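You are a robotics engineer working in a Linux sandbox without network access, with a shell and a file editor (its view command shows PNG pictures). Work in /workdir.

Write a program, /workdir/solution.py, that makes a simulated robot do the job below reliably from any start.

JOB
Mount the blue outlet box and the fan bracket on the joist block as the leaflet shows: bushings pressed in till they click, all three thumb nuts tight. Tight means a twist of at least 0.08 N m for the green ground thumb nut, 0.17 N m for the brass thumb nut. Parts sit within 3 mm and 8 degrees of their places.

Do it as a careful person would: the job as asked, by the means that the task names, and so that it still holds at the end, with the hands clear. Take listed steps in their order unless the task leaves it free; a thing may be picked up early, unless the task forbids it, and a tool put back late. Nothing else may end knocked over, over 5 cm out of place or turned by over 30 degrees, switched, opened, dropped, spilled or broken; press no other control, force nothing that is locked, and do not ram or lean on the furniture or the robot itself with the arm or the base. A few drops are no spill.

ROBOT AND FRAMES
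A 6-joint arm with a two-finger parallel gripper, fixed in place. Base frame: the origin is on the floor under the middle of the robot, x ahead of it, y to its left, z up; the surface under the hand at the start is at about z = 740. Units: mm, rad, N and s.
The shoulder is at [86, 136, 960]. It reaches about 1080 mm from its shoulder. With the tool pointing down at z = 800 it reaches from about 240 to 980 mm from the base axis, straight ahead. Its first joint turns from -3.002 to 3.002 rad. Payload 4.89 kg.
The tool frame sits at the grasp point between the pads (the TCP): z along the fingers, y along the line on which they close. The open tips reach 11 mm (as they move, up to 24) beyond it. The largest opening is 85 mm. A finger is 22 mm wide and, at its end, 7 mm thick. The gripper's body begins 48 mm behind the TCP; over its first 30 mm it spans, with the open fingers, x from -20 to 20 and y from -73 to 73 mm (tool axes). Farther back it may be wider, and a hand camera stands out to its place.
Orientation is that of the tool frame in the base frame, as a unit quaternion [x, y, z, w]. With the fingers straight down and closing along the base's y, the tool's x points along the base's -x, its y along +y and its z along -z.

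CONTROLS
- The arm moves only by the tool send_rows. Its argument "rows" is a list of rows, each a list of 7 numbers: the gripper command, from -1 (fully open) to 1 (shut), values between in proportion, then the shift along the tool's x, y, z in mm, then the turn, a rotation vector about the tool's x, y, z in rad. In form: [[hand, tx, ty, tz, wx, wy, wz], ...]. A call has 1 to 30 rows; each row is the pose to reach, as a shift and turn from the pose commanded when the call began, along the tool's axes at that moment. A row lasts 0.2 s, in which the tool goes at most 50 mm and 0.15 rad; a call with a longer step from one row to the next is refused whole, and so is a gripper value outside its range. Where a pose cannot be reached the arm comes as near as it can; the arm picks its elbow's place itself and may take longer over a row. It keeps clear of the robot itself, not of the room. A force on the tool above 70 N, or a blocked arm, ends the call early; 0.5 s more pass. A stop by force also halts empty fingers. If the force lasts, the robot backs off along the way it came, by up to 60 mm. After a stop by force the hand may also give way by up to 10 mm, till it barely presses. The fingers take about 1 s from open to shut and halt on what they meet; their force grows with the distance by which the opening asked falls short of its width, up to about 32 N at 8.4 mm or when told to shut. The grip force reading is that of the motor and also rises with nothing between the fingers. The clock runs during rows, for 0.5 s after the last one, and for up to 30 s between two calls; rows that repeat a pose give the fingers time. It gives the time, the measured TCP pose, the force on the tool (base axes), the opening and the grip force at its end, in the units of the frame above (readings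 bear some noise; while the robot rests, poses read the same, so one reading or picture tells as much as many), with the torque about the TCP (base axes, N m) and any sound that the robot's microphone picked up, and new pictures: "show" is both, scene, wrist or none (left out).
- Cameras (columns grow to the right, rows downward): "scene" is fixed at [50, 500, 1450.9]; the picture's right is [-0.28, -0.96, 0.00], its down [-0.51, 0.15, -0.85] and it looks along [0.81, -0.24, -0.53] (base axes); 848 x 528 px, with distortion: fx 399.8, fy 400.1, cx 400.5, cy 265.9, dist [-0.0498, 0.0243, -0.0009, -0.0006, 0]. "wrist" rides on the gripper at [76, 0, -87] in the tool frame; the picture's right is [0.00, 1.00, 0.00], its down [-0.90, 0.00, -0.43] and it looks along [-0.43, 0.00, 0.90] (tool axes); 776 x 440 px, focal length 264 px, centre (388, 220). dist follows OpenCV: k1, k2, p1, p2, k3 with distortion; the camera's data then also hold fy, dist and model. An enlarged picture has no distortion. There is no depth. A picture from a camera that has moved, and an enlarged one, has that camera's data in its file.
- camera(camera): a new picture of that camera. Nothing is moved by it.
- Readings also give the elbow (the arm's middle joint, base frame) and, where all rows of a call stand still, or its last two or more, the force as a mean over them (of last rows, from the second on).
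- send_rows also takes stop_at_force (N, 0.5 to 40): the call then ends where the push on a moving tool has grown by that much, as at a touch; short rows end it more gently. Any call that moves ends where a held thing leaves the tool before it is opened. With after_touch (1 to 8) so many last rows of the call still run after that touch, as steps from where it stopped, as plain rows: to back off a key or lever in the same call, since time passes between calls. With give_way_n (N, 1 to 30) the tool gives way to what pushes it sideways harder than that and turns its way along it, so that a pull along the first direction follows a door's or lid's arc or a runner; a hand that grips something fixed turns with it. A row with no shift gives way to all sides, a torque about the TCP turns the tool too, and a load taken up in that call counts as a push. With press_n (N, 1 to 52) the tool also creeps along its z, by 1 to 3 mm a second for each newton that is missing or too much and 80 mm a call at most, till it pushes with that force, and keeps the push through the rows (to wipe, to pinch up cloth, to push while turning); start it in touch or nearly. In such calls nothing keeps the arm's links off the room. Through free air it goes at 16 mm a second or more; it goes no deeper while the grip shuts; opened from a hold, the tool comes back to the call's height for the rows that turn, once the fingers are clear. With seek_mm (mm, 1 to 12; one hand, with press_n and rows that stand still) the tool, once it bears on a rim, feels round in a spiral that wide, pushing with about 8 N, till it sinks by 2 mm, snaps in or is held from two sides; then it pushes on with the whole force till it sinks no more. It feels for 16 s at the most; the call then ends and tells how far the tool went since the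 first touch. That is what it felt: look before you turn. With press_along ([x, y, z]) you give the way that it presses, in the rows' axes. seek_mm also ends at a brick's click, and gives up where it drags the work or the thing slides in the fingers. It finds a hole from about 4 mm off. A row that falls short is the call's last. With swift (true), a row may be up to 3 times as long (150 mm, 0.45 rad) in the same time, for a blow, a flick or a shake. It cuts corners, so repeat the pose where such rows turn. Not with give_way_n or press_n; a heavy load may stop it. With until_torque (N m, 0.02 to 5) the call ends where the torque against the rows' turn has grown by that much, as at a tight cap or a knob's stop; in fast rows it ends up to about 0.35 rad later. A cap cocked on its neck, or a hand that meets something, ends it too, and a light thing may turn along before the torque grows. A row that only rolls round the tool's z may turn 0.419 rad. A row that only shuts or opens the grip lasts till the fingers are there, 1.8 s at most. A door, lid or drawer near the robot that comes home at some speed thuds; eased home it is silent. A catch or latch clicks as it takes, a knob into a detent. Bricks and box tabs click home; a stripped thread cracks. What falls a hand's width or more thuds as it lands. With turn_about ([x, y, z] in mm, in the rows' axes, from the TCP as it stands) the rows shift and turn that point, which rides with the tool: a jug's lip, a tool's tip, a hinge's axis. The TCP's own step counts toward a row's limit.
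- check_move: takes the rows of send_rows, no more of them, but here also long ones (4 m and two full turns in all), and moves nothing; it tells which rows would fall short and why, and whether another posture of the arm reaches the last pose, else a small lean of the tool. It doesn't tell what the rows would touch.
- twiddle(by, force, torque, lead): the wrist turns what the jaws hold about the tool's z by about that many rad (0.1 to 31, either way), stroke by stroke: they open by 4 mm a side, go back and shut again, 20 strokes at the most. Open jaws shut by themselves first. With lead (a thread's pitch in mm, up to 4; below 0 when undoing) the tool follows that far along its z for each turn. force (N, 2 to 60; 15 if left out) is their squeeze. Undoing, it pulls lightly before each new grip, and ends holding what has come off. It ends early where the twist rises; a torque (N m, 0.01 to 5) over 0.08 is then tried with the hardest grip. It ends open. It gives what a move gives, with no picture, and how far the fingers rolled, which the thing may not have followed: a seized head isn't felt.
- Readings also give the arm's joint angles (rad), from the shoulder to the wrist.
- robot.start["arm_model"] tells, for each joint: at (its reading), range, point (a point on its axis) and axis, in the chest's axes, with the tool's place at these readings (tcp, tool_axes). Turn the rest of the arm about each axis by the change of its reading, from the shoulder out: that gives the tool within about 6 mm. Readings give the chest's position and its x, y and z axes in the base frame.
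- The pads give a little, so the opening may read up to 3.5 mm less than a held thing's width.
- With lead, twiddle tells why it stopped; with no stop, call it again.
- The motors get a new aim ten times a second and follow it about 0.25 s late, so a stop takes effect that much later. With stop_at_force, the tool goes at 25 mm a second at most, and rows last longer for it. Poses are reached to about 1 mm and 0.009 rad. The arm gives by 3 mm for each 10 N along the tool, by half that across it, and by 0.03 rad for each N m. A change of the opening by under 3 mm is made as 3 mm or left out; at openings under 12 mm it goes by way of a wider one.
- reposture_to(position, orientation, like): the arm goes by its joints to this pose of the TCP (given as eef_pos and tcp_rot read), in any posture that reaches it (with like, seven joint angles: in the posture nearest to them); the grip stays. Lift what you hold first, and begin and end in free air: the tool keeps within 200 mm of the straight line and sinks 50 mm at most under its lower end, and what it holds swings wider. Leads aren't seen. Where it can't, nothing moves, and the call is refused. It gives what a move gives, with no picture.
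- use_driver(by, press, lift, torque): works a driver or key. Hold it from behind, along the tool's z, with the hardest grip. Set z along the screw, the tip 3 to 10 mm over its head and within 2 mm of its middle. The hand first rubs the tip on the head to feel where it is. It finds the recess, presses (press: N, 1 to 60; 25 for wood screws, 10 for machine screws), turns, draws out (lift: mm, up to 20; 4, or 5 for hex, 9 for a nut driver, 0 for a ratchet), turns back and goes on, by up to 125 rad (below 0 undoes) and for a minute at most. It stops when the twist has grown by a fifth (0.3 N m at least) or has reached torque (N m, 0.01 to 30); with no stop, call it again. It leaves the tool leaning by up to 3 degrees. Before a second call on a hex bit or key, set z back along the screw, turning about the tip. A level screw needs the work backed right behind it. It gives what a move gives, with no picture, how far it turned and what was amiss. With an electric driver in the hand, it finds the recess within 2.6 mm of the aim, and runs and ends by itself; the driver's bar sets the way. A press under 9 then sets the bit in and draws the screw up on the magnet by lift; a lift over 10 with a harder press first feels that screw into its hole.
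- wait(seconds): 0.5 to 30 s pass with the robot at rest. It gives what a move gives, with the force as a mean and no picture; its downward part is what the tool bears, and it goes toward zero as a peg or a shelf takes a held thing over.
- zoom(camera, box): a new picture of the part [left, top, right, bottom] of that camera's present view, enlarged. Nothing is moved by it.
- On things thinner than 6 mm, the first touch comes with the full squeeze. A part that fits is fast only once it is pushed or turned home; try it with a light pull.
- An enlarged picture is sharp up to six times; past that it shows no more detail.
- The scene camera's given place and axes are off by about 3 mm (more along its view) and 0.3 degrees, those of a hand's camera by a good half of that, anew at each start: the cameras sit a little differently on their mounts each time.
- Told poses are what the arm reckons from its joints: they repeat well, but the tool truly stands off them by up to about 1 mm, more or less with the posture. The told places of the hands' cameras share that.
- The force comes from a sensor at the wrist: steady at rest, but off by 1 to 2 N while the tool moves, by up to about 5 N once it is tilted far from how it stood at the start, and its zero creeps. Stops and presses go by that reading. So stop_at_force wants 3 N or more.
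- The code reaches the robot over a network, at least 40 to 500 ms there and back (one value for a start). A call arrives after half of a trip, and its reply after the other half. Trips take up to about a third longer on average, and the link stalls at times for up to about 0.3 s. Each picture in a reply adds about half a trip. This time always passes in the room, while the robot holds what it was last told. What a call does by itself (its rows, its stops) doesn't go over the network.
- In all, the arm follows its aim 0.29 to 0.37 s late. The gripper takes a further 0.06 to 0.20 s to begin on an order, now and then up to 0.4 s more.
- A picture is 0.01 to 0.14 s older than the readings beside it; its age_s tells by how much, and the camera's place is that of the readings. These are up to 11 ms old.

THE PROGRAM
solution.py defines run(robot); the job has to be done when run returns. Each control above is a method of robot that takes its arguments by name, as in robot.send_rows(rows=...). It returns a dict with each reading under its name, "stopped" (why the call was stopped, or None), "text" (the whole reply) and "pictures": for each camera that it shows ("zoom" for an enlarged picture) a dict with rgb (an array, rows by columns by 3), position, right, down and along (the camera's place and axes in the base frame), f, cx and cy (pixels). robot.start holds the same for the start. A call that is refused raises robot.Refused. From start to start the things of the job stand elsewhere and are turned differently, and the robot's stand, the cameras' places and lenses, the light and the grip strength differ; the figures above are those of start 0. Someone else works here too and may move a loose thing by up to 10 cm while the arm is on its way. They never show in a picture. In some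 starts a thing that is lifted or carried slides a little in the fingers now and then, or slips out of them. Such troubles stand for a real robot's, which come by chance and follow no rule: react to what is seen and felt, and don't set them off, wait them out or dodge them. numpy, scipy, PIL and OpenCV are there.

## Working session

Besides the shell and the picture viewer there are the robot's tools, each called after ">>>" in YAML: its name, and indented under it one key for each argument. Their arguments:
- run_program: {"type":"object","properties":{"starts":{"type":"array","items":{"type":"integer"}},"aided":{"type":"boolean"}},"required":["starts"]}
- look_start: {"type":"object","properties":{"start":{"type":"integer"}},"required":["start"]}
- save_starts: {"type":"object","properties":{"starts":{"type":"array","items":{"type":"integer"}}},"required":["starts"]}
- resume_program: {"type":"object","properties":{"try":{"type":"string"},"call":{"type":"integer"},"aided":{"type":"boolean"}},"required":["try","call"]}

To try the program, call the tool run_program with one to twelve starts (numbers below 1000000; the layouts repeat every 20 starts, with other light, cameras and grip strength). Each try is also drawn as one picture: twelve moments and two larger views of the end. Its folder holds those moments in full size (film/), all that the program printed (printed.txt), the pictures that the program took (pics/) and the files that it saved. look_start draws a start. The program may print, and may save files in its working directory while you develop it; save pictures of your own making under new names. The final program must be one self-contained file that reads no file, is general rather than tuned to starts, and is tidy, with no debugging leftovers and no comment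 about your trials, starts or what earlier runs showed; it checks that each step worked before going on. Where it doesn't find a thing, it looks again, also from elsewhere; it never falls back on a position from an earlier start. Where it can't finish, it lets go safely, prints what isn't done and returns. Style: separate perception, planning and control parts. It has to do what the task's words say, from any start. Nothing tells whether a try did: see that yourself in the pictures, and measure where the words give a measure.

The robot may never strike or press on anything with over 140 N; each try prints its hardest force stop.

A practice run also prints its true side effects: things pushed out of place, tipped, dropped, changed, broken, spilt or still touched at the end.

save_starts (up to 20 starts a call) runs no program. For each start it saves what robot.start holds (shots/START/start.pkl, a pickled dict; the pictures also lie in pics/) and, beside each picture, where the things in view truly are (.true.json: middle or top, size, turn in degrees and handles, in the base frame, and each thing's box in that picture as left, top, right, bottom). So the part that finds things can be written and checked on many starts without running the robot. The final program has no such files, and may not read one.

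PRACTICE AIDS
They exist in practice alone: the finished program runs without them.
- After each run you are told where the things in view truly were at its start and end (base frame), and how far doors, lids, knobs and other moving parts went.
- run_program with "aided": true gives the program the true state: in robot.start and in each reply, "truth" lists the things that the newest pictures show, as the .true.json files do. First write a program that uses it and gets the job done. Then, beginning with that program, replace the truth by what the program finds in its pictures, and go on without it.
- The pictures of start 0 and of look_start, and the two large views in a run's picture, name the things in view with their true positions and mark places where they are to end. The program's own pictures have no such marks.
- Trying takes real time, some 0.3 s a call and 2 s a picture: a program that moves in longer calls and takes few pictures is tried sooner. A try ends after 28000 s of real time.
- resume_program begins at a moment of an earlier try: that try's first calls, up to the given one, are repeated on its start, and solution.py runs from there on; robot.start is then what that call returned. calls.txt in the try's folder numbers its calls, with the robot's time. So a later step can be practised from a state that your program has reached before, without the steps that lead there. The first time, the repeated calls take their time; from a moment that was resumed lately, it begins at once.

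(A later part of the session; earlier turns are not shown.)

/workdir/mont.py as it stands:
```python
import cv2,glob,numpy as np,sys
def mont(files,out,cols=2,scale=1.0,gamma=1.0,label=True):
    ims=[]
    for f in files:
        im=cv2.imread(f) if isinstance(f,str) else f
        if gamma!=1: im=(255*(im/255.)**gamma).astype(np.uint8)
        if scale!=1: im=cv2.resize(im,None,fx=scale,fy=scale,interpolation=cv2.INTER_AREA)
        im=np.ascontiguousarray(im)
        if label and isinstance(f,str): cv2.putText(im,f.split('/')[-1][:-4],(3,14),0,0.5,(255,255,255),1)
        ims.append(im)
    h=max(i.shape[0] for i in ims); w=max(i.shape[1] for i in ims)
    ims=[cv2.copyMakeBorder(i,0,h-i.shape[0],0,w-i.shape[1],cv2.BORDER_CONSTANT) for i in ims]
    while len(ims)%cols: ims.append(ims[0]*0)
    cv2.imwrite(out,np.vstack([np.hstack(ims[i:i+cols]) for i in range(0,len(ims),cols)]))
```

```bash
cd /workdir && cat src/b_models.py src/e_bench.py
```

```text
# ======================================================================================
# Models of the kit and of the hand
# ======================================================================================

def mirrored(corners):
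    """A polygon that is symmetric about both axes, from its corners in the first quadrant."""
    half = corners + [(-x, y) for x, y in corners[::-1]]
    return half + [(-x, -y) for x, y in half]


def both_sides(profile, half_width):
    """A profile in the y-z plane and its mirror image, drawn out along x."""
    return [Prism(corners, -half_width, half_width, (1, 2, 0))
            for corners in (profile, [(-y, z) for y, z in profile[::-1]])]


# The bench frame lies in the middle of the block's top: x away from the robot, z up.
STUDS = [(42.0, -42.0), (-42.0, 42.0)]
CABLE_HOLES = [(28.0, 28.0), (-28.0, -28.0)]
STUD_TOP, BOARD_TOP, TABLE_TOP = 62.0, -46.0, -55.0
BOX_FLOOR, BOX_RIM, BOSS_TOP, GROUND_STUD_TOP = 2.7, 37.5, 7.0, 13.4

WOOD = Shape([slab(-68, 68, -95, 95, -38, 0)], step=8)
BLOCK = Shape(WOOD.solids
              + [c for at in STUDS for c in lathe([(2.9, 0), (2.9, 61), (1.6, STUD_TOP)], at)],
              [c for at in CABLE_HOLES for c in rod(13.4, -38, 0, at)], step=4)
BLOCK_FOOT = Shape([slab(-72, 72, -110, 110, BOARD_TOP, -38)], step=8)
BOARD = Shape([slab(-95, 145, -360, 360, TABLE_TOP, BOARD_TOP)], step=10)
PEGS = Shape([c for x in (-30, 30) for c in rod(6.5, BOARD_TOP, BOARD_TOP + 9, (x, -230))]
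             + [c for y in (186, 245) for c in rod(3, BOARD_TOP, BOARD_TOP + 14, (-38, y))])

# The parts' frames lie in the middle of their undersides, z up as they are mounted.
BOX = Shape([slab(-59.3, 59.3, -59.3, 59.3, 0, BOX_RIM)],
            [slab(-56.7, 56.7, -56.7, 56.7, BOX_FLOOR, BOX_RIM),
             slab(-56, 56, -56, 56, BOX_FLOOR + 1, 3 * BOX_RIM)]
            + [c for at in STUDS for c in rod(4.2, 0, BOX_FLOOR, at)]
            + [c for at in CABLE_HOLES for c in rod(11.4, 0, BOX_FLOOR, at)],
            lathe([(6.8, BOX_FLOOR), (6.8, BOSS_TOP), (2.3, BOSS_TOP), (2.3, 12.6),
                   (1.6, GROUND_STUD_TOP)]),
            step=3.5)
BRACKET_HOLES, LEG_WIDTH = [(59.4, 0.0), (-59.4, 0.0)], 19.2
BRACKET = Shape([Prism(mirrored([(72.6, 10.5), (68.6, 13.7), (14, 35)]), 0, 3)] + rod(26, 40, 50)
                + both_sides([(29.4, 3), (32.2, 3), (26, 40), (23.2, 40)], LEG_WIDTH / 2),
                [c for at in BRACKET_HOLES for c in rod(3.8, 0, 3, at)] + rod(13.8, 0, 3)
                + lathe([(22.3, 40), (16.5, 50)]) + [slab(0, 30, -12, 12, 40, 50)], step=2.5)
GREEN = Shape(lathe([(7.1, 0), (7.1, 5), (9.8, 5), (9.8, 14.2), (9.1, 15)]), rod(2.9, 0, 15),
              step=1.3)
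BRASS = Shape(lathe([(7.6, 0), (7.6, 5), (11.9, 5), (11.9, 14.2), (11.2, 15)]), rod(3.4, 0, 15),
              step=1.5)
BUSHING = Shape(lathe([(8.7, 0), (10.8, 3.7), (10.8, 6), (14.2, 6), (14.2, 17), (13.2, 18)]),
                lathe([(6.9, 0), (6.9, 17), (7.9, 18)]), step=2)
SPACER = Shape(rod(7, 0, 36), lathe([(4.35, 0), (3.5, 0.85), (3.5, 35.15), (4.35, 36)]), step=1.5)
ISOLATOR = Shape(rod(11, 0, 9), lathe([(4.7, 0), (3.7, 1), (3.7, 8), (4.7, 9)]), step=1.5)
WASHER = Shape(rod(11, 0, 2), rod(3.8, 0, 2), step=1.5)

# width: across the jaws; band: the heights between which the jaws bear on it;
# tips: how far above its underside the fingertips end; flips: both ends are alike.
Kind = namedtuple('Kind', 'name shape colour width band tips flips')
OUTLET_BOX = Kind('blue outlet box', BOX, 'blue', 2.6, (15, BOX_RIM), 15, False)
FAN_BRACKET = Kind('fan bracket', BRACKET, 'black', 52, (40, 50), 39.5, False)
GREEN_NUT = Kind('green ground thumb nut', GREEN, 'green', 19.6, (5, 14.2), 4, False)
BRASS_NUT = Kind('brass thumb nut', BRASS, 'brass', 23.8, (5, 14.2), 5, False)
CABLE_BUSHING = Kind('cable bushing', BUSHING, 'white', 28.2, (6, 18), 9, False)
STEEL_SPACER = Kind('steel spacer', SPACER, 'steel', 14, (0, 36), 24, True)
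RUBBER_ISOLATOR = Kind('rubber isolator', ISOLATOR, 'red', 22, (0, 9), 1.5, True)
WIDE_WASHER = Kind('wide washer', WASHER, 'steel', 22, (0, 2), -2.5, True)
LARGE = (OUTLET_BOX, FAN_BRACKET)
SMALL = (GREEN_NUT, BRASS_NUT, RUBBER_ISOLATOR, CABLE_BUSHING, STEEL_SPACER, WIDE_WASHER)

FULL_OPENING, PAD_HALF_WIDTH = 85.0, 11.0
CAMERA_PITCH = 25.5 * DEG
CAMERA_MOUNT = shift(75.1, 0, -87.2) @ turn(-CAMERA_PITCH * Y) @ turn(np.pi / 2 * Z)


def tip_reach(opening):
    """How far the fingertips reach beyond the TCP."""
    return np.sqrt(57.15 ** 2 - (opening / 2 - 4.9) ** 2) - 32.3


@lru_cache(None)
def fingers(opening):
    """The pads, their linkages and the palm, in the tool frame."""
    y, z = opening / 2, tip_reach(opening)
    outer = max(63, y + 31)
    return Shape(
        both_sides([(y, z - 38), (y + 6.5, z - 38), (y + 6.5, z), (y, z)], PAD_HALF_WIDTH)
        + both_sides([(y + 5, z - 40), (y + 13, z - 40), (y + 13, z - 6), (y + 5, z - 6)], 7.5)
        + both_sides([(min(y, 7), -87), (40, -100), (outer, -72 - y / 2), (y + 33, z - 45),
                      (y + 15, z - 38), (y, z - 38)], 14)
        + [Prism([(-42, -100), (42, -100), (42, -80), (25, -50), (-25, -50), (-42, -80)],
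                 -19.5, 19.5, (1, 2, 0))], step=4)


def skin(shape, step):
    """Points all over a shape's surface."""
    axes = [np.arange(a - step, b + step, step)
            for a, b in zip(shape.points.min(0), shape.points.max(0))]
    grid = np.stack(np.meshgrid(*axes), -1).reshape(-1, 3)
    depth = shape.distance(grid)
    return np.vstack([shape.points, grid[(depth <= 0) & (depth > -step)]])


HAND_BODY = skin(Shape(rod(38.5, -215, -100) + [slab(62, 100, -13, 13, -120, -84),
                                                slab(36, 70, -6, 6, -130, -105),
                                                slab(-55, -30, -15, 15, -125, -84)], step=10), 12)


@lru_cache(None)
def hand_points(opening):
    """Points on the hand, and the gap that each should keep from things."""
    points = np.vstack([skin(fingers(opening), 6), HAND_BODY])
    return points, 0.7 + 0.045 * np.maximum(tip_reach(opening) - points[:, 2] - 12, 0)


# ======================================================================================
# Planning: what stands where, and where the arm can go
# ======================================================================================

class Trouble(Exception):
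    """A step did not work as planned."""


class OutOfReach(Trouble):
    """The hand cannot get to where it is needed."""


class NotFound(Trouble):
    """A part cannot be found, wherever one looks."""


# A picture that shows too little can also end a fit with a numerical error.
MISHAPS = (Trouble, ValueError, IndexError, ArithmeticError, cv2.error)


class Thing:
    """A loose part, or what may be one."""

    def __init__(self, kind, place, sureness=1.0):
        self.kind, self.pose, self.sureness = kind, place, sureness
        self.failed_grasps = []

    @property
    def body(self):
        return Body(self.kind.shape, self.pose)

    @property
    def middle(self):
        return carry(self.pose, self.kind.shape.middle)


def gaps(bodies, points, limit):
    """The distances of points from the nearest body, up to a limit."""
    result = np.full(len(points), float(limit))
    for shape, place in bodies:
        near = ((points - carry(place, shape.middle)) ** 2).sum(1) < (shape.radius + limit) ** 2
        if near.any():
            result[near] = np.minimum(result[near],
                                      shape.distance(carry(inverse(place), points[near])))
    return result


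class Bench:
    """The work place: table, board and block, the parts on them, and the room's other things."""

    CELL = 8.0
    CORNER = np.array([-480.0, -880.0, TABLE_TOP])
    CELLS = (150, 220, 70)

    def __init__(self, block):
        self.block, self.frame = block, levelled(block)
        self.loose, self.mounted, self.mistaken = [], [], []
        self.grey = np.full(3, 100.0)
        self.set_heights(np.full(self.CELLS[:2], float(TALLEST_THING)))

    @property
    def table(self):
        return self.frame[2, 3] + TABLE_TOP

    def standing(self, but=None):
        """The block and the parts, mounted or loose."""
        return self.fixed(but) + [thing.body for thing in self.loose if thing is not but]

    def fixed(self, but=None):
        return ([Body(BLOCK, self.block), Body(BLOCK_FOOT, self.block), Body(PEGS, self.frame)]
                + [thing.body for thing in self.mounted if thing is not but])

    def may_hold(self, kind, point, but=None):
        """Whether a spot is neither a known part's nor one that has twice passed for this kind."""
        size = kind.shape.radius
        return (all(length(point - thing.middle) > 0.7 * min(size, thing.kind.shape.radius)
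                    for thing in self.loose + self.mounted if thing is not but)
                and sum(length(point - thing.middle) < 0.5 * size
                        for thing in self.mistaken if thing.kind is kind) < 2)

    def move_block(self, block):
        """Takes a new pose of the block; what is mounted on it goes along."""
        for thing in self.mounted:
            thing.pose = block @ inverse(self.block) @ thing.pose
        self.block = block

    def forget(self, thing):
        self.loose.remove(thing)
        self.mistaken.append(thing)

    def set_heights(self, heights):
        """Takes a map of how far the room's other things rise over the table."""
        levels = (np.arange(self.CELLS[2]) + 0.5) * self.CELL
        taken = heights[..., None] > levels
        outside, inside = (ndimage.distance_transform_edt(mask) for mask in (~taken, taken))
        self.heights = heights
        self.room = (np.where(taken, 0.5 - inside, outside - 0.5) * self.CELL).astype(np.float32)

    def room_gaps(self, points):
        cells = (carry(inverse(self.frame), points) - self.CORNER) / self.CELL - 0.5
        return ndimage.map_coordinates(self.room, cells.T, order=1, mode='nearest')

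    def ground_gaps(self, points):
        return np.minimum(BOARD.distance(carry(inverse(self.frame), points)),
                          points[:, 2] - self.table)

    def gaps(self, points, but=None, limit=40):
        """Distances from the table and from all things of the kit."""
        return np.minimum(gaps(self.standing(but), points, limit), self.ground_gaps(points))

    def hit(self, start, direction):
        """Where a ray first meets the table, the board, the block or what is mounted on it."""
        fixed = [Body(BOARD, self.frame)] + self.fixed()
        end = (self.table - start[2]) / direction[2]
        steps = np.arange(end, max(0, end + 170 / direction[2]), -0.5)[::-1]
        points = start + steps[:, None] * direction
        inside = gaps(fixed, points, 1) < 0
        return points[np.argmax(inside) if inside.any() else -1]

    def hover(self, points):
        """How far a part's points float over the table and all that is fixed on it."""
        return np.minimum(gaps(self.fixed(), points, 40), self.ground_gaps(points)).min()

    def ground(self, point):
        return self.hit(np.r_[point[:2], self.table + 170], -Z)[2]

    def open_sight(self, eye, point, but=None):
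        """Whether nothing stands between an eye and a point."""
        line = point + np.arange(25, length(eye - point), 3)[:, None] * unit(eye - point)
        return self.gaps(line, but).min() > 5 and self.room_gaps(line).min() > 0


class Kinematics:
    """The arm's joints, from the robot's own description of them."""

    def __init__(self, start):
        model = start['arm_model']
        self.used = [i for i, axis in enumerate(model['axis']) if any(axis)]
        self.chest = pose(np.array(start['chest axes']).T, start['chest position'])
        self.at, self.range, self.points, self.axes = (
            np.array(model[name], float)[self.used] for name in ('at', 'range', 'point', 'axis'))
        self.tool = pose(Rotation.from_matrix(np.array(model['tool_axes']).T).as_matrix(),
                         model['tcp'])
        elbow, wrist, offset, _ = self.points[2:]
        knuckle = carry(self.tool, -242 * Z)
        self.balls = [(2, np.linspace(elbow, wrist, 7)), (3, np.linspace(wrist, offset, 3)),
                      (4, np.linspace(offset, knuckle, 3))]

    def links(self, joints):
        link, links = self.chest, []
        for angle, point, axis in zip(joints - self.at, self.points, self.axes):
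            step = turn(angle * unit(axis))
            step[:3, 3] = point - step[:3, :3] @ point
            link = link @ step
            links.append(link)
        return links

    def forward(self, joints):
        return self.links(joints)[-1] @ self.tool

    def spine(self, joints):
        """Points in the middle of the forearm and the wrist."""
        links = self.links(joints)
        return np.vstack([carry(links[index], points) for index, points in self.balls])

    def leeway(self, joints):
        """How far (rad) the joints are from their ends, from singular postures and from the mast.

        The mast stands behind the base; the upper arm meets it when it leans back on the left.
        """
        base, shoulder, elbow, _, wrist, _ = joints
        return min(*(joints - self.range[:, 0]), *(self.range[:, 1] - joints), elbow - 0.24,
                   np.sin(wrist) - 0.24, shoulder + 0.5 - 0.2 * base, base + 1.95)

    def solve(self, goal, joints=None, leeway=0.06):
        """The joint angles for a tool pose, elbow up; None where it is out of easy reach."""
        if joints is None:
            wrist = carry(goal, -242 * Z)
            base = heading(wrist[:2] - self.points[0, :2]) - 135 / length(wrist[:2])
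            upright = swing(goal[:3, 2], -Z) @ goal
            joints = np.array([base, 0.2, 1.9, 2.1, np.pi / 2,
                               wrap(base - heading(-upright[:3, 0]))])
        for _ in range(25):
            links = self.links(joints)
            tool = links[-1] @ self.tool
            miss = np.r_[goal[:3, 3] - tool[:3, 3],
                         300 * cv2.Rodrigues(goal[:3, :3] @ tool[:3, :3].T)[0].ravel()]
            if length(miss) < 0.05:
                joints[5] = wrap(joints[5])
                return joints if self.leeway(joints) > leeway else None
            axes = np.array([link[:3, :3] @ axis for link, axis in zip(links, self.axes)])
            arms = tool[:3, 3] - [carry(link, point) for link, point in zip(links, self.points)]
            slopes = np.c_[np.cross(axes, arms), 300 * axes].T
            step = np.linalg.solve(slopes.T @ slopes + 4 * np.eye(6), slopes.T @ miss)
            joints = joints + step / max(1, np.abs(step).max() / 0.5)
        return None
```

>>> run_program:
  starts: [242,244,245,246]
  aided: false

```text
start 242: the program ran to its end; ended at 1792 s after 554 calls; force stops 0; side effects: none; picture: runs/054_start242/film.png
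truly, at the start (base frame, mm): blue outlet box middle [618.0, 22.0, 768.0], turned -90.0 degrees; steel spacer middle [547.0, -59.0, 767.0], turned 158.0 degrees; rubber isolator middle [622.0, -530.0, 753.0], turned 88.0 degrees; wide washer middle [578.0, -420.0, 759.0], turned -90.0 degrees; steel spacer middle [726.0, 76.0, 758.0], turned -45.0 degrees; rubber isolator middle [355.0, -257.0, 744.0], turned 116.0 degrees; wide washer middle [518.0, -420.0, 759.0], turned -90.0 degrees; ball seat bracket middle [651.0, -425.0, 774.0], turned -90.0 degrees; green ground thumb nut middle [460.0, -46.0, 756.0], turned -134.0 degrees; cable bushing middle [697.0, 179.0, 752.0], turned -38.0 degrees; brass thumb nut middle [578.0, -485.0, 756.0], turned 90.0 degrees; cable bushing middle [604.0, 159.0, 758.0], turned 171.0 degrees; brass thumb nut middle [518.0, -485.0, 756.0], turned 90.0 degrees; joist block middle [548.0, -190.0, 803.0], turned -90.0 degrees
truly, at the end (base frame, mm): blue outlet box middle [549.0, -190.0, 814.0], turned -89.0 degrees; steel spacer middle [506.0, -149.0, 816.0], turned 158.0 degrees; wide washer middle [590.0, -232.0, 847.0], turned -77.0 degrees; rubber isolator middle [506.0, -148.0, 838.0], turned 129.0 degrees; wide washer middle [506.0, -148.0, 847.0], turned -52.0 degrees; ball seat bracket middle [548.0, -190.0, 868.0], turned -45.0 degrees; green ground thumb nut middle [549.0, -190.0, 810.0], turned -128.0 degrees; cable bushing middle [521.0, -218.0, 801.0], turned 100.0 degrees; brass thumb nut middle [590.0, -232.0, 855.0], turned 103.0 degrees; cable bushing middle [576.0, -162.0, 801.0], turned -159.0 degrees; brass thumb nut middle [506.0, -148.0, 855.0], turned -6.0 degrees; joist block middle [548.0, -190.0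, 803.0], turned -90.0 degrees; grey kit board middle [573.0, -190.0, 751.0], turned -90.0 degrees; outlet box leaflet middle [832.0, -165.0, 873.0], turned -93.0 degrees
All parts are mounted; the bushings have clicked and the nuts are tight.

start 244: the program ran to its end; ended at 2472 s after 798 calls; force stops 1, the hardest at 70 N; side effects: none; picture: runs/054_start244/film.png
truly, at the start (base frame, mm): blue outlet box middle [703.0, 64.0, 768.0], turned 92.0 degrees; steel spacer middle [482.0, -270.0, 747.0], turned -93.0 degrees; rubber isolator middle [735.0, -95.0, 753.0], turned -173.0 degrees; wide washer middle [628.0, -420.0, 759.0], turned -90.0 degrees; steel spacer middle [568.0, 106.0, 767.0], turned -151.0 degrees; rubber isolator middle [702.0, -312.0, 753.0], turned -36.0 degrees; wide washer middle [568.0, -420.0, 759.0], turned -90.0 degrees; ball seat bracket middle [701.0, -425.0, 774.0], turned -90.0 degrees; green ground thumb nut middle [595.0, 187.0, 749.0], turned 177.0 degrees; cable bushing middle [764.0, 237.0, 749.0], turned 119.0 degrees; brass thumb nut middle [628.0, -485.0, 756.0], turned 90.0 degrees; cable bushing middle [533.0, 206.0, 749.0], turned 27.0 degrees; brass thumb nut middle [568.0, -485.0, 756.0], turned 90.0 degrees; teal t-shirt middle [480.0, 480.0, 762.0], its own corners (two of the hem, then the upper outer ends) [[429.0, 457.0, 743.0], [484.0, 486.0, 742.0], [512.0, 418.0, 741.0], [436.0, 595.0, 741.0]], the middle of its top edge [525.0, 515.0, 742.0], 22% lying open
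truly, at the end (base frame, mm): blue outlet box middle [598.0, -191.0, 814.0], turned 90.0 degrees; steel spacer middle [641.0, -232.0, 816.0], turned -31.0 degrees; wide washer middle [640.0, -232.0, 847.0], turned -164.0 degrees; steel spacer middle [557.0, -148.0, 816.0], turned -169.0 degrees; wide washer middle [556.0, -149.0, 847.0], turned -72.0 degrees; ball seat bracket middle [599.0, -190.0, 868.0], turned -45.0 degrees; green ground thumb nut middle [598.0, -191.0, 810.0], turned -103.0 degrees; cable bushing middle [626.0, -163.0, 801.0], turned 153.0 degrees; brass thumb nut middle [640.0, -232.0, 855.0], turned 104.0 degrees; cable bushing middle [570.0, -219.0, 801.0], turned 57.0 degrees; brass thumb nut middle [556.0, -148.0, 855.0], turned 101.0 degrees; joist block middle [598.0, -190.0, 803.0], turned -90.0 degrees; grey kit board middle [623.0, -190.0, 751.0], turned -90.0 degrees; outlet box leaflet middle [907.0, -209.0, 873.0], turned -93.0 degrees
Trying again: the wide washer is not in the fingers.
Trying again: the wide washer is not in the fingers.
Trying again: the wide washer is not in the fingers.
Trying again: the wide washer is not in the fingers.
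Trying again: the wide washer is not in the fingers.
Trying again: the move was cut short: stopped in row 4: the held thing left the tool; the commanded pose is now the measured one.
Trying again: the move was cut short: stopped in row 11: the held thing left the tool; the commanded pose is now the measured one.
Trying again: the wide washer is not in the fingers.
All parts are mounted; the bushings have clicked and the nuts are tight.

start 245: the program ran to its end; ended at 2130 s after 604 calls; force stops 0; side effects: none; picture: runs/054_start245/film.png
truly, at the start (base frame, mm): blue outlet box middle [618.0, 22.0, 768.0], turned -90.0 degrees; steel spacer middle [583.0, 194.0, 747.0], turned -179.0 degrees; rubber isolator middle [494.0, -561.0, 750.0], turned 2.0 degrees; wide washer middle [578.0, -420.0, 759.0], turned -90.0 degrees; steel spacer middle [673.0, 244.0, 758.0], turned 132.0 degrees; rubber isolator middle [357.0, -365.0, 744.0], turned 53.0 degrees; wide washer middle [518.0, -420.0, 759.0], turned -90.0 degrees; ball seat bracket middle [651.0, -425.0, 774.0], turned -90.0 degrees; green ground thumb nut middle [360.0, 9.0, 748.0], turned 138.0 degrees; cable bushing middle [685.0, 130.0, 758.0], turned 75.0 degrees; brass thumb nut middle [578.0, -485.0, 756.0], turned 90.0 degrees; cable bushing middle [498.0, 63.0, 758.0], turned -140.0 degrees; brass thumb nut middle [518.0, -485.0, 756.0], turned 90.0 degrees; blue plug middle [604.0, -708.0, 746.0], turned 179.0 degrees; joist block middle [548.0, -190.0, 803.0], turned -90.0 degrees; green plug middle [640.0, -708.0, 746.0], turned 179.0 degrees
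truly, at the end (base frame, mm): blue outlet box middle [548.0, -189.0, 814.0], turned -89.0 degrees; steel spacer middle [590.0, -232.0, 816.0], turned 57.0 degrees; wide washer middle [591.0, -232.0, 847.0], turned -76.0 degrees; steel spacer middle [507.0, -147.0, 816.0], turned 109.0 degrees; wide washer middle [506.0, -147.0, 847.0], turned -73.0 degrees; ball seat bracket middle [549.0, -190.0, 868.0], turned -45.0 degrees; green ground thumb nut middle [548.0, -189.0, 810.0], turned 132.0 degrees; cable bushing middle [520.0, -218.0, 801.0], turned 106.0 degrees; brass thumb nut middle [590.0, -232.0, 855.0], turned 99.0 degrees; cable bushing middle [575.0, -161.0, 801.0], turned -85.0 degrees; brass thumb nut middle [506.0, -148.0, 855.0], turned 110.0 degrees; joist block middle [548.0, -190.0, 803.0], turned -90.0 degrees; grey kit board middle [573.0, -190.0, 751.0], turned -90.0 degrees; outlet box leaflet middle [835.0, -209.0, 873.0], turned -84.0 degrees
All parts are mounted; the bushings have clicked and the nuts are tight.

start 246: the program ran to its end; ended at 1920 s after 569 calls; force stops 0; side effects: none; picture: runs/054_start246/film.png
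truly, at the start (base frame, mm): blue outlet box middle [716.0, 230.0, 764.0], turned -3.0 degrees; steel spacer middle [763.0, -37.0, 767.0], turned 112.0 degrees; rubber isolator middle [547.0, -189.0, 750.0], turned 179.0 degrees; wide washer middle [678.0, -420.0, 759.0], turned -90.0 degrees; steel spacer middle [926.0, 99.0, 758.0], turned -125.0 degrees; rubber isolator middle [715.0, -51.0, 753.0], turned 12.0 degrees; wide washer middle [618.0, -420.0, 759.0], turned -90.0 degrees; ball seat bracket middle [751.0, -425.0, 774.0], turned -90.0 degrees; green ground thumb nut middle [612.0, -25.0, 756.0], turned 66.0 degrees; cable bushing middle [456.0, 143.0, 749.0], turned 178.0 degrees; brass thumb nut middle [678.0, -485.0, 756.0], turned 90.0 degrees; cable bushing middle [539.0, 79.0, 754.0], turned 78.0 degrees; brass thumb nut middle [618.0, -485.0, 756.0], turned 90.0 degrees; joist block middle [648.0, -190.0, 803.0], turned -90.0 degrees; grey kit board middle [673.0, -190.0, 751.0], turned -90.0 degrees
truly, at the end (base frame, mm): blue outlet box middle [646.0, -191.0, 814.0], turned -90.0 degrees; steel spacer middle [605.0, -148.0, 816.0], turned 119.0 degrees; rubber isolator middle [605.0, -148.0, 838.0], turned 165.0 degrees; wide washer middle [690.0, -233.0, 847.0], turned -83.0 degrees; wide washer middle [605.0, -148.0, 847.0], turned -72.0 degrees; ball seat bracket middle [648.0, -190.0, 868.0], turned -45.0 degrees; green ground thumb nut middle [646.0, -191.0, 810.0], turned 120.0 degrees; cable bushing middle [619.0, -219.0, 801.0], turned 22.0 degrees; brass thumb nut middle [690.0, -232.0, 855.0], turned 90.0 degrees; cable bushing middle [674.0, -163.0, 801.0], turned 101.0 degrees; brass thumb nut middle [606.0, -148.0,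 855.0], turned 98.0 degrees; joist block middle [648.0, -190.0, 803.0], turned -90.0 degrees; grey kit board middle [673.0, -190.0, 751.0], turned -90.0 degrees; outlet box leaflet middle [955.0, -165.0, 873.0], turned -86.0 degrees
All parts are mounted; the bushings have clicked and the nuts are tight.
```

```bash
cd /workdir; cp solution.py final_v2.py; ls runs/054_start244 runs/054_start244/pics | head -30; ls runs/054_start244/pics | wc -l; cat where.py; cat nm.py; sed -n 500,520p runs/054_start244/calls.txt
```

```text
runs/054_start244:
calls.txt
film
film.png
pics
printed.txt
solution.py

runs/054_start244/pics:
000_scene.json
000_scene.png
000_wrist.json
000_wrist.png
001_wrist.json
001_wrist.png
004_zoom.json
004_zoom.png
008_wrist.json
008_wrist.png
009_zoom.json
009_zoom.png
012_wrist.json
012_wrist.png
013_zoom.json
013_zoom.png
016_wrist.json
016_wrist.png
017_zoom.json
017_zoom.png
020_wrist.json
494
"""where each zoom picture is aimed, to list the places of inspected parts"""
import sys,glob,json,numpy as np
from mont import mont
r,a,b=sys.argv[1],int(sys.argv[2]),int(sys.argv[3])
fs=[f for f in sorted(glob.glob(f'runs/{r}/pics/*.png')) if a<=int(f.split('/')[-1][:3])<=b]
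print(len(fs)); mont(fs[:168],sys.argv[4],12,0.18,0.8)
import sys,glob,cv2
from mont import mont
fs=[f for n in sys.argv[2:] for f in glob.glob(f'runs/{sys.argv[1]}*/notes/{int(n):03d}_*.jpg')]
mont(fs,'/tmp/m.png',2 if len(fs)<=4 else 3,0.9 if len(fs)<=4 else 0.65)
500 1432.1 s send_rows
501 1438.3 s send_rows
502 1439.6 s send_rows
503 1439.9 s zoom
504 1447.5 s send_rows
505 1447.7 s zoom
506 1453.5 s send_rows
507 1453.8 s zoom
508 1457.8 s send_rows
509 1458.0 s zoom
510 1460.9 s send_rows
511 1463.9 s send_rows
512 1464.1 s zoom
513 1465.6 s send_rows
514 1470.7 s send_rows
515 1474.0 s send_rows
516 1475.5 s send_rows
517 1477.1 s send_rows
518 1479.2 s send_rows
519 1479.4 s zoom
520 1481.7 s send_rows
```

View /workdir/runs/054_start244/film.png

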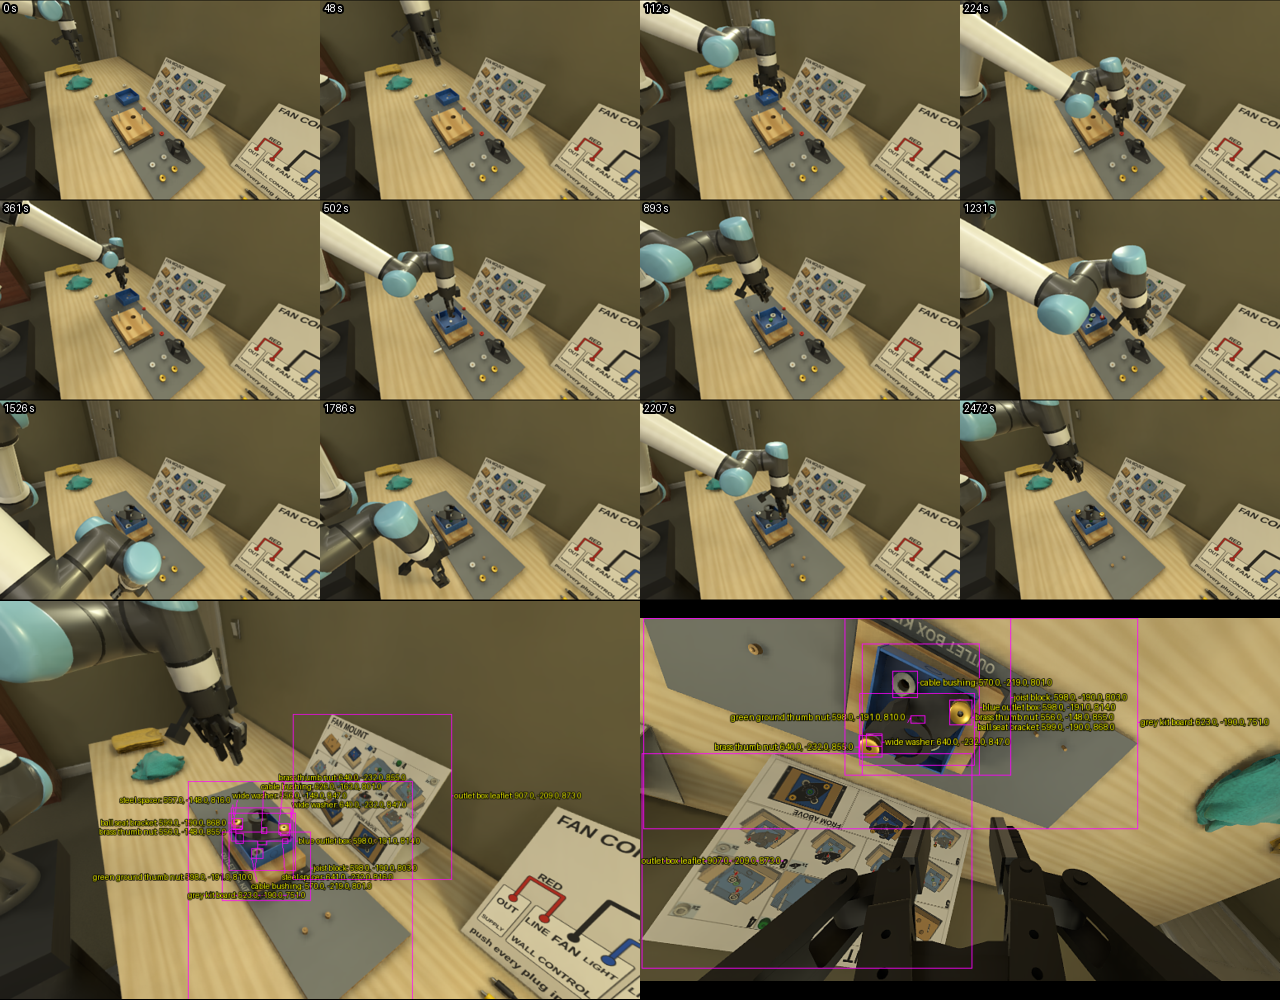

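```bash
cd /workdir && python3 - <<'E'
import glob
from mont import mont
fs=[f for f in sorted(glob.glob('runs/054_start244/pics/*.png')) if 478<=int(f.split('/')[-1][:3])<=600]
print([f.split('/')[-1][:3] for f in fs])
mont(fs[:48],'/tmp/m.png',8,0.26,0.8)
E
cat mont.py
```

```text
['479', '481', '492', '494', '497', '499', '501', '503', '506', '511', '515', '517', '519', '521', '525', '529', '535', '537', '540', '548', '553', '556', '558', '560', '563', '570', '574', '576', '578', '580', '583', '593', '597', '599']
import cv2,glob,numpy as np,sys
def mont(files,out,cols=2,scale=1.0,gamma=1.0,label=True):
    ims=[]
    for f in files:
        im=cv2.imread(f) if isinstance(f,str) else f
        if gamma!=1: im=(255*(im/255.)**gamma).astype(np.uint8)
        if scale!=1: im=cv2.resize(im,None,fx=scale,fy=scale,interpolation=cv2.INTER_AREA)
        im=np.ascontiguousarray(im)
        if label and isinstance(f,str): cv2.putText(im,f.split('/')[-1][:-4],(3,14),0,0.5,(255,255,255),1)
        ims.append(im)
    h=max(i.shape[0] for i in ims); w=max(i.shape[1] for i in ims)
    ims=[cv2.copyMakeBorder(i,0,h-i.shape[0],0,w-i.shape[1],cv2.BORDER_CONSTANT) for i in ims]
    while len(ims)%cols: ims.append(ims[0]*0)
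    cv2.imwrite(out,np.vstack([np.hstack(ims[i:i+cols]) for i in range(0,len(ims),cols)]))
```

View /tmp/m.png

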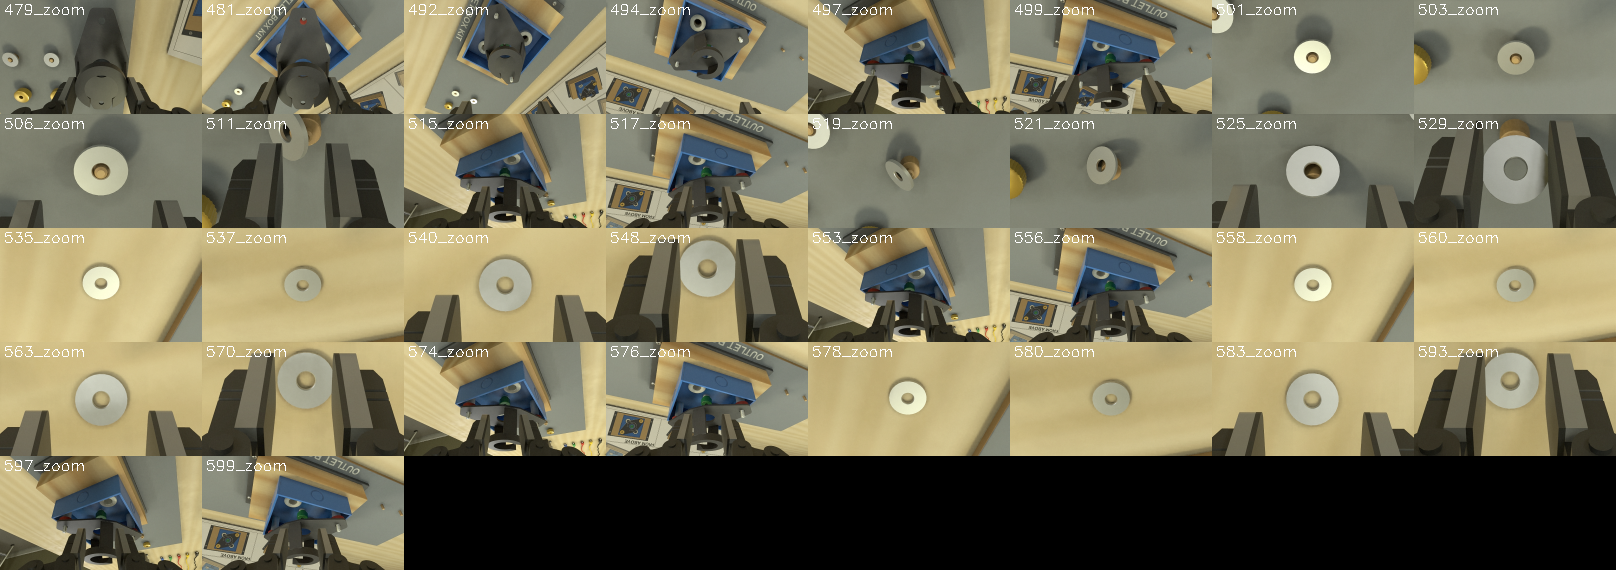

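```bash
cd /workdir && python3 - <<'E'
import glob
from mont import mont
fs=[f'runs/054_start244/pics/{n}_zoom.png' for n in (506,511,529,548)]
mont(fs,'/tmp/m.png',2,0.8,0.8)
E
cat tails/res.py; cat tails/full.py | head -150; cat build.py; sed -n 503,512p runs/054_start244/calls.txt
```

```text
def run(robot):
    F,spy,s=restore(robot,'042_start139','step1'); spy.n=214; A=F.arm
    A.aim=A.pose; A.asked=A.opening
    t=min((t for t in F.bench.loose if t.kind is CABLE_BUSHING),key=lambda t:length(t.middle[:2]-(593.9,-31.5)))
    t.pose=pose(np.eye(3),np.array([578.2,-294.7,0.])); t.pose[2,3]=F.bench.ground(np.array([578.2,-294.7,900.]))
    F.bench.loose.remove(t); F.bench.loose.append(t)
    F.get_clear()
    for step in STEPS[2:4]: F.carry_out(step)
    F.stand_back(); print('DONE')

def run(robot):
    run0(Spy(robot))
"""python3 build.py [tail.py]: solution.py from src/, with a dev tail after it"""
import glob,sys
src=''.join(open(f).read() for f in sorted(glob.glob('/workdir/src/[a-z]_*.py')))
if len(sys.argv)>1: src=src.replace('def run(robot)','def run0(robot)')+'\n\n'+open('/workdir/tails/common.py').read()+open('/workdir/tails/wrap.py').read()+open('/workdir/tails/'+sys.argv[1]).read()
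compile(src,'solution.py','exec')
open('/workdir/solution.py','w').write(src)
print(len(src.splitlines()),'lines')
503 1439.9 s zoom
504 1447.5 s send_rows
505 1447.7 s zoom
506 1453.5 s send_rows
507 1453.8 s zoom
508 1457.8 s send_rows
509 1458.0 s zoom
510 1460.9 s send_rows
511 1463.9 s send_rows
512 1464.1 s zoom
```

View /tmp/m.png

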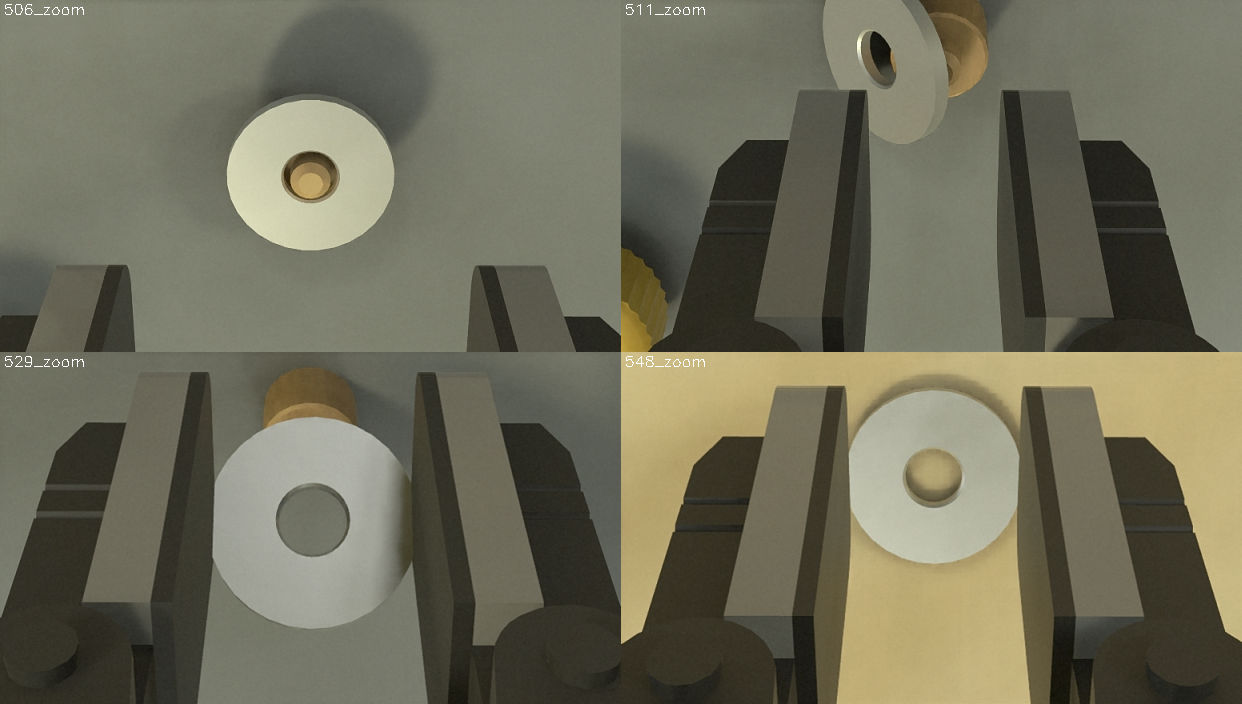

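```bash
cd /workdir && cat tails/common.py; grep -n "def restore" -A22 tails/wrap.py; grep -n "def refit" -A28 src/*.py | cut -d- -f3- | head -50; sed -n 228,236p runs/053_start231/printed.txt | cut -c1-200; sed -n 686,700p runs/053_start231/calls.txt
```

```text
import pickle, time, os, traceback
np.set_printoptions(precision=2,suppress=True,linewidth=200)
class Spy:
    def __init__(s,r,n=0):
        s.r=r; s.start=r.start; s.Refused=r.Refused; s.n=n; s.pics=0; s.loud=False
    def __getattr__(s,name):
        f=getattr(s.r,name)
        def call(**k):
            out=f(**k); s.n+=1
            if name in('zoom','camera'): s.pics+=1
            elif s.loud or out.get('stopped') or name!='send_rows' or 'heard' in out['text'].lower():
                extra=[l for l in out['text'].split('\n') if not l.startswith(('time_s','eef_pos','tcp_rot','force:','torque:','opening','finger_force','joint','elbow','chest'))]
                print(f"   [{s.n}] {name}",{a:b for a,b in k.items() if a!='rows'},len(k.get('rows',())),'p',out['eef_pos'],'F',out['force'],'T',out['torque'],'o',out['opening'],out['finger_force'],' | '.join(e[:110] for e in extra))
            return out
        return call
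def pack(v): return dict(rgb=v.rgb.astype('u1'),tool=v.tool,pose=v.pose,f=v.f,centre=v.centre,opening=v.opening)
_init=View.__init__
def _init2(self,picture,tcp,mount,opening):
    _init(self,picture,tcp,mount,opening); self.opening=opening
View.__init__=_init2
KINDS={k.name:k for k in LARGE+SMALL}
def unpack(d):
    v=View.__new__(View); v.rgb=d['rgb'].astype(np.float32); v.tool=d['tool']; v.pose=d['pose']; v.f=d['f']; v.centre=d['centre']; v.opening=d['opening']
    v.size=np.array(v.rgb.shape[1::-1]); v.screens=[]; v.slopes={}; v.hand=Body(fingers(round(d['opening'])),v.tool); return v
def save(F,spy,name,**more):
    B=F.bench; T=lambda L:[(t.kind.name,t.pose,t.sureness) for t in L]
    if not os.path.exists('base.pkl'): pickle.dump(dict(start=spy.start,wide=[pack(v) for v in F.wide_views],room=B.room,heights=B.heights),open('base.pkl','wb'))
    pickle.dump(dict(mount=F.arm.mount,block=B.block,grey=B.grey,loose=T(B.loose),mounted=T(B.mounted),aim=F.arm.aim,asked=F.arm.asked,n=spy.n,
        load=F.load and (B.loose.index(F.load.thing),F.load.grip),**more),open(f'state_{name}.pkl','wb'))
    print(f'## saved {name} at call {spy.n}, pics {spy.pics}, t={F.arm.reply["time_s"]}')
def restore(robot,folder,name):
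    b=pickle.load(open(f'/workdir/runs/{folder}/base.pkl','rb')); s=pickle.load(open(f'/workdir/runs/{folder}/state_{name}.pkl','rb'))
    spy=Spy(robot,s['n']); spy.start=b['start']; F=Fitter(spy); F.arm.reply=robot.start
    F.arm.mount,F.arm.aim,F.arm.asked=s['mount'],s['aim'],s['asked']; F.bench=B=Bench(s['block']); B.grey,B.room,B.heights=s['grey'],b['room'],b.get('heights')
    F.planner=Planner(F.kinematics,B); F.wide_views=[unpack(d) for d in b['wide']]
    B.loose,B.mounted=([Thing(KINDS[n],p,u) for n,p,u in s[k]] for k in('loose','mounted'))
    if s['load']: F.load=Load(B.loose[s['load'][0]],s['load'][1],B.loose[s['load'][0]].kind.width)
    return F,spy,s
def brief(P): return f"{P[:3,3].round(2)} T{tilt_of(P)/DEG:.1f} Y{heading(P[:3,0])/DEG:.1f}"
NOTE=[0]
def note(tag,view,shape,place):
    """saves an overlay and the view"""
    im=(255*(view.rgb[:,:,::-1]/255.)**0.75).astype('u1').copy(); p,t=visible_edges(view,shape,place)
    if len(p):
        px,n=draw_edges(view,place,p,t); o,w=find_edges(view,px,n,4)
        for q,ww,oo in zip(px,w,o): cv2.circle(im,tuple(int(x) for x in np.round(q*16)),20,(0,255,255) if ww>0.2 and abs(oo)<2 else (255,0,255),-1,cv2.LINE_AA,4)
    NOTE[0]+=1; os.makedirs('notes',exist_ok=True); name=f'notes/{NOTE[0]:03d}_{tag}'
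    cv2.imwrite(name+'.jpg',im)
    names={id(v):k for k,v in globals().items() if isinstance(v,Shape)}
    pickle.dump(dict(pack(view),place=place,shape=names[id(shape)],screens=[(names[id(s)],P) for s,P in view.screens]),open(name+'.pkl','wb'))
    return NOTE[0]
def short(kind): return kind.name.split()[-1] if 'nut' not in kind.name else kind.name.split()[0]
_tri=triangulate
def triangulate(views,kind,guesses,bench):
    t=_tri(views,kind,guesses,bench)
    print('  inspect',[note('inspect_'+short(kind),v,kind.shape,t.pose) for v in views],kind.name,t.middle.round(1),brief(t.pose),f'sure {t.sureness:.2f} hover {bench.hover(carry(t.pose,kind.shape.points)):.1f}','guesses',[round(tilt_of(g)/DEG) for g in guesses]); return t
_held=held_part
def held_part(view,kind,grip):
    f=_held(view,kind,grip); free=inverse(view.tool)@fit_pose([view],kind.shape,view.tool@f.pose,1.0).pose
    print('  held',note('held_'+short(kind),view,kind.shape,view.tool@f.pose),f.pose[:3,3],'was',grip[:3,3],'rot',untwist(inverse(grip)@f.pose)[3:]/DEG,f'sup {f.support:.2f}','free',free[:3,3],untwist(inverse(grip)@free)[3:]/DEG,'open',view.opening); return f
_cands=candidates
def candidates(views,kind,bench,at_block=False):
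    if at_block: print('  at block',[note('atblock',v,BLOCK,bench.block) for v in views])
    for t in _cands(views,kind,bench,at_block):
        print('  cand',t.kind.name,t.middle.round(),f'T{tilt_of(t.pose)/DEG:.0f} {t.sureness:.2f}'); yield t
_cal=calibrate
def calibrate(views,shape,place):
    m,p=_cal(views,shape,place); print('  calib',untwist(inverse(CAMERA_MOUNT)@m)*[1,1,1,1e3,1e3,1e3],brief(p),np.array([support_of(v,shape,p) for v in views]))
    return m,p
_lt=Fitter.look_twice
def _look_twice(F,*a,**k): F.last_views=_lt(F,*a,**k); return F.last_views
Fitter.look_twice=_look_twice
_cp=Fitter.check_placed
def _check_placed(F,step):
    thing,seat,_=F.placed; m=_cp(F,step); P=seat if m is None else seat@m; shape=step.kind.shape
    print('  check',[note('check_'+short(thing.kind),v,shape,P) for v in F.last_views],'NONE' if m is None else brief(m),f'sup {fit_pose(F.last_views,shape,P,1.0).support:.2f}','in block',(inverse(F.bench.block)@P)[:3,3])
    return m
Fitter.check_placed=_check_placed
_fb=Fitter.follow_block
def _follow_block(F):
    old=F.bench.block; _fb(F); B=F.bench
    for v in F.last_views: v.screens=[t.body for t in B.mounted]
    print('  block',[note('block',v,BLOCK,B.block) for v in F.last_views],brief(inverse(old)@B.block),f'sup {fit_pose(F.last_views,BLOCK,B.block,1.0).support:.2f}','box',B.mounted and brief(inverse(B.block)@B.mounted[0].pose))
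Fitter.follow_block=_follow_block
_drift=drift_of
def drift_of(view,body):
    d=_drift(view,body); P=body.pose if d is None else shift(d)@body.pose; print('  drift',note('drift',view,body.shape,P),d,f'sup {support_of(view,body.shape,P):.2f}'); return d
_ho=Fitter.height_over_seat
def _height(F):
    h=_ho(F); seat=F.placed.seat
    if abs(h-_height.last)>0.01: print(f'  height {h:.2f} lateral',((F.arm.pose@F.load.grip)-seat)[:2,3])
    _height.last=h; return h
_height.last=0; Fitter.height_over_seat=_height

def wrap_method(name,before=None,after=None):
    old=getattr(Fitter,name)
    def new(F,*a,**k):
        if before: before(F,*a,**k)
        out=old(F,*a,**k)
        if after: after(F,out,*a,**k)
        return out
    setattr(Fitter,name,new)
T0=time.time(); COUNT={'scan':0}
def _scanned(F,out,*a,**k):
    COUNT['scan']+=1; pickle.dump(dict(wide=[pack(v) for v in out[0]],close=[pack(v) for v in out[1]],args=(a,k)),open(f"scan{COUNT['scan']}.pkl",'wb')); print('  scan',COUNT['scan'],a,k)
wrap_method('scan',after=_scanned)
wrap_method('survey',after=lambda F,out:save(F,F.arm.robot,'survey'))
wrap_method('carry_out',before=lambda F,step:print('=====',len(F.bench.mounted),step.kind.name,f'real {time.time()-T0:.0f}s'),after=lambda F,out,step:save(F,F.arm.robot,f'step{len(F.bench.mounted)-1}'))
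wrap_method('set_down',before=lambda F:print('  set_down',F.arm.robot.n),after=lambda F,out:print('  set down done',F.arm.robot.n))
_grasp=Planner.grasp
def _grasp2(P,thing,seats):
    g=_grasp(P,thing,seats); print(f'  grasp lean {tilt_of(-inverse(g.part)@g.tool)/DEG:.0f} tilt {tilt_of(-g.tool)/DEG:.0f} facing {heading(-g.tool[:3,0])/DEG:.0f} open {g.width:.1f}+{g.spare} probe {g.probe} at',g.tool[:3,3]); return g
Planner.grasp=_grasp2
def go_on(F):
    for step in STEPS[len(F.bench.mounted):]: F.carry_out(step)
    F.stand_back(); print('ALL DONE')
src/d_survey.py:461:def refit(views, shape, place, spread=(4, 4, 4, 0.2, 0.2, 0.2)):
    """Fits a shape whose pose is known to a few mm."""
    return fit_pose(views, shape, fit_pose(views, shape, place, 2.5, spread).pose, 1.0, spread)


def drift_of(view, body):
    """How far sideways a known body shows from where the arm's readings put it; None if gone."""
    fit = fit_pose([view], *body, 1.5, (0.8, 0.8, 0.01, 1e-4, 1e-4, 1e-4))
    gone = fit.support < 0.12 and len(visible_edges(view, *body)[0]) > 20
    return None if gone else (fit.pose - body.pose)[:3, 3] * (fit.support > 0.4)
  DROP at share 0.54 [552.8 351.  943.2] call 674
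   [675] send_rows {} 3 p [552.8, 350.9, 943.1] F [0.7, 0.3, -1.1] T [-0.05, 0.08, 0.0] o 35.2 0.0 mean force: [0.52, 0.23, -1.0] | heard: thud
Trying again: the move was cut short: (test drop).
  check [183, 184] NONE sup 0.10 in block [ 42. -42.  51.]
  inspect [185, 186] wide washer [550.4 355.7 749.2] [550.44 355.75 748.24] T0.0 Y-0.0 sure 0.73 hover 0.4 guesses [0, 0]
  block [187, 188] [0.36 0.19 0.  ] T0.0 Y0.1 sup 0.78 box [ 0.62 -0.22  0.92] T0.2 Y0.6
  inspect [189, 190] wide washer [550.6 355.8 749. ] [550.62 355.8  748.02] T0.0 Y0.0 sure 0.76 hover 0.1 guesses [0, 0]
  grasp lean 20 tilt 20 facing 15 open 22.0+8 probe 5.0 at [550.19 355.68 776.83]
   [700] send_rows {'stop_at_force': 3} 10 p [550.5, 355.9, 774.5] F [0.6, 0.5, -0.4] T [-0.11, 0.08, -0.01] o 31.4 0.1 stopped in row 9: the force on the tool changed by as much as was asked; the com
686 1968.4 s zoom
687 1977.0 s send_rows
688 1977.2 s zoom
689 1984.9 s send_rows
690 1985.2 s zoom
691 1990.9 s send_rows
692 1991.2 s zoom
693 1995.2 s send_rows
694 1995.4 s zoom
695 1998.7 s send_rows
696 2002.5 s send_rows
697 2002.7 s zoom
698 2004.1 s send_rows
699 2008.9 s send_rows
700 2011.4 s send_rows
```

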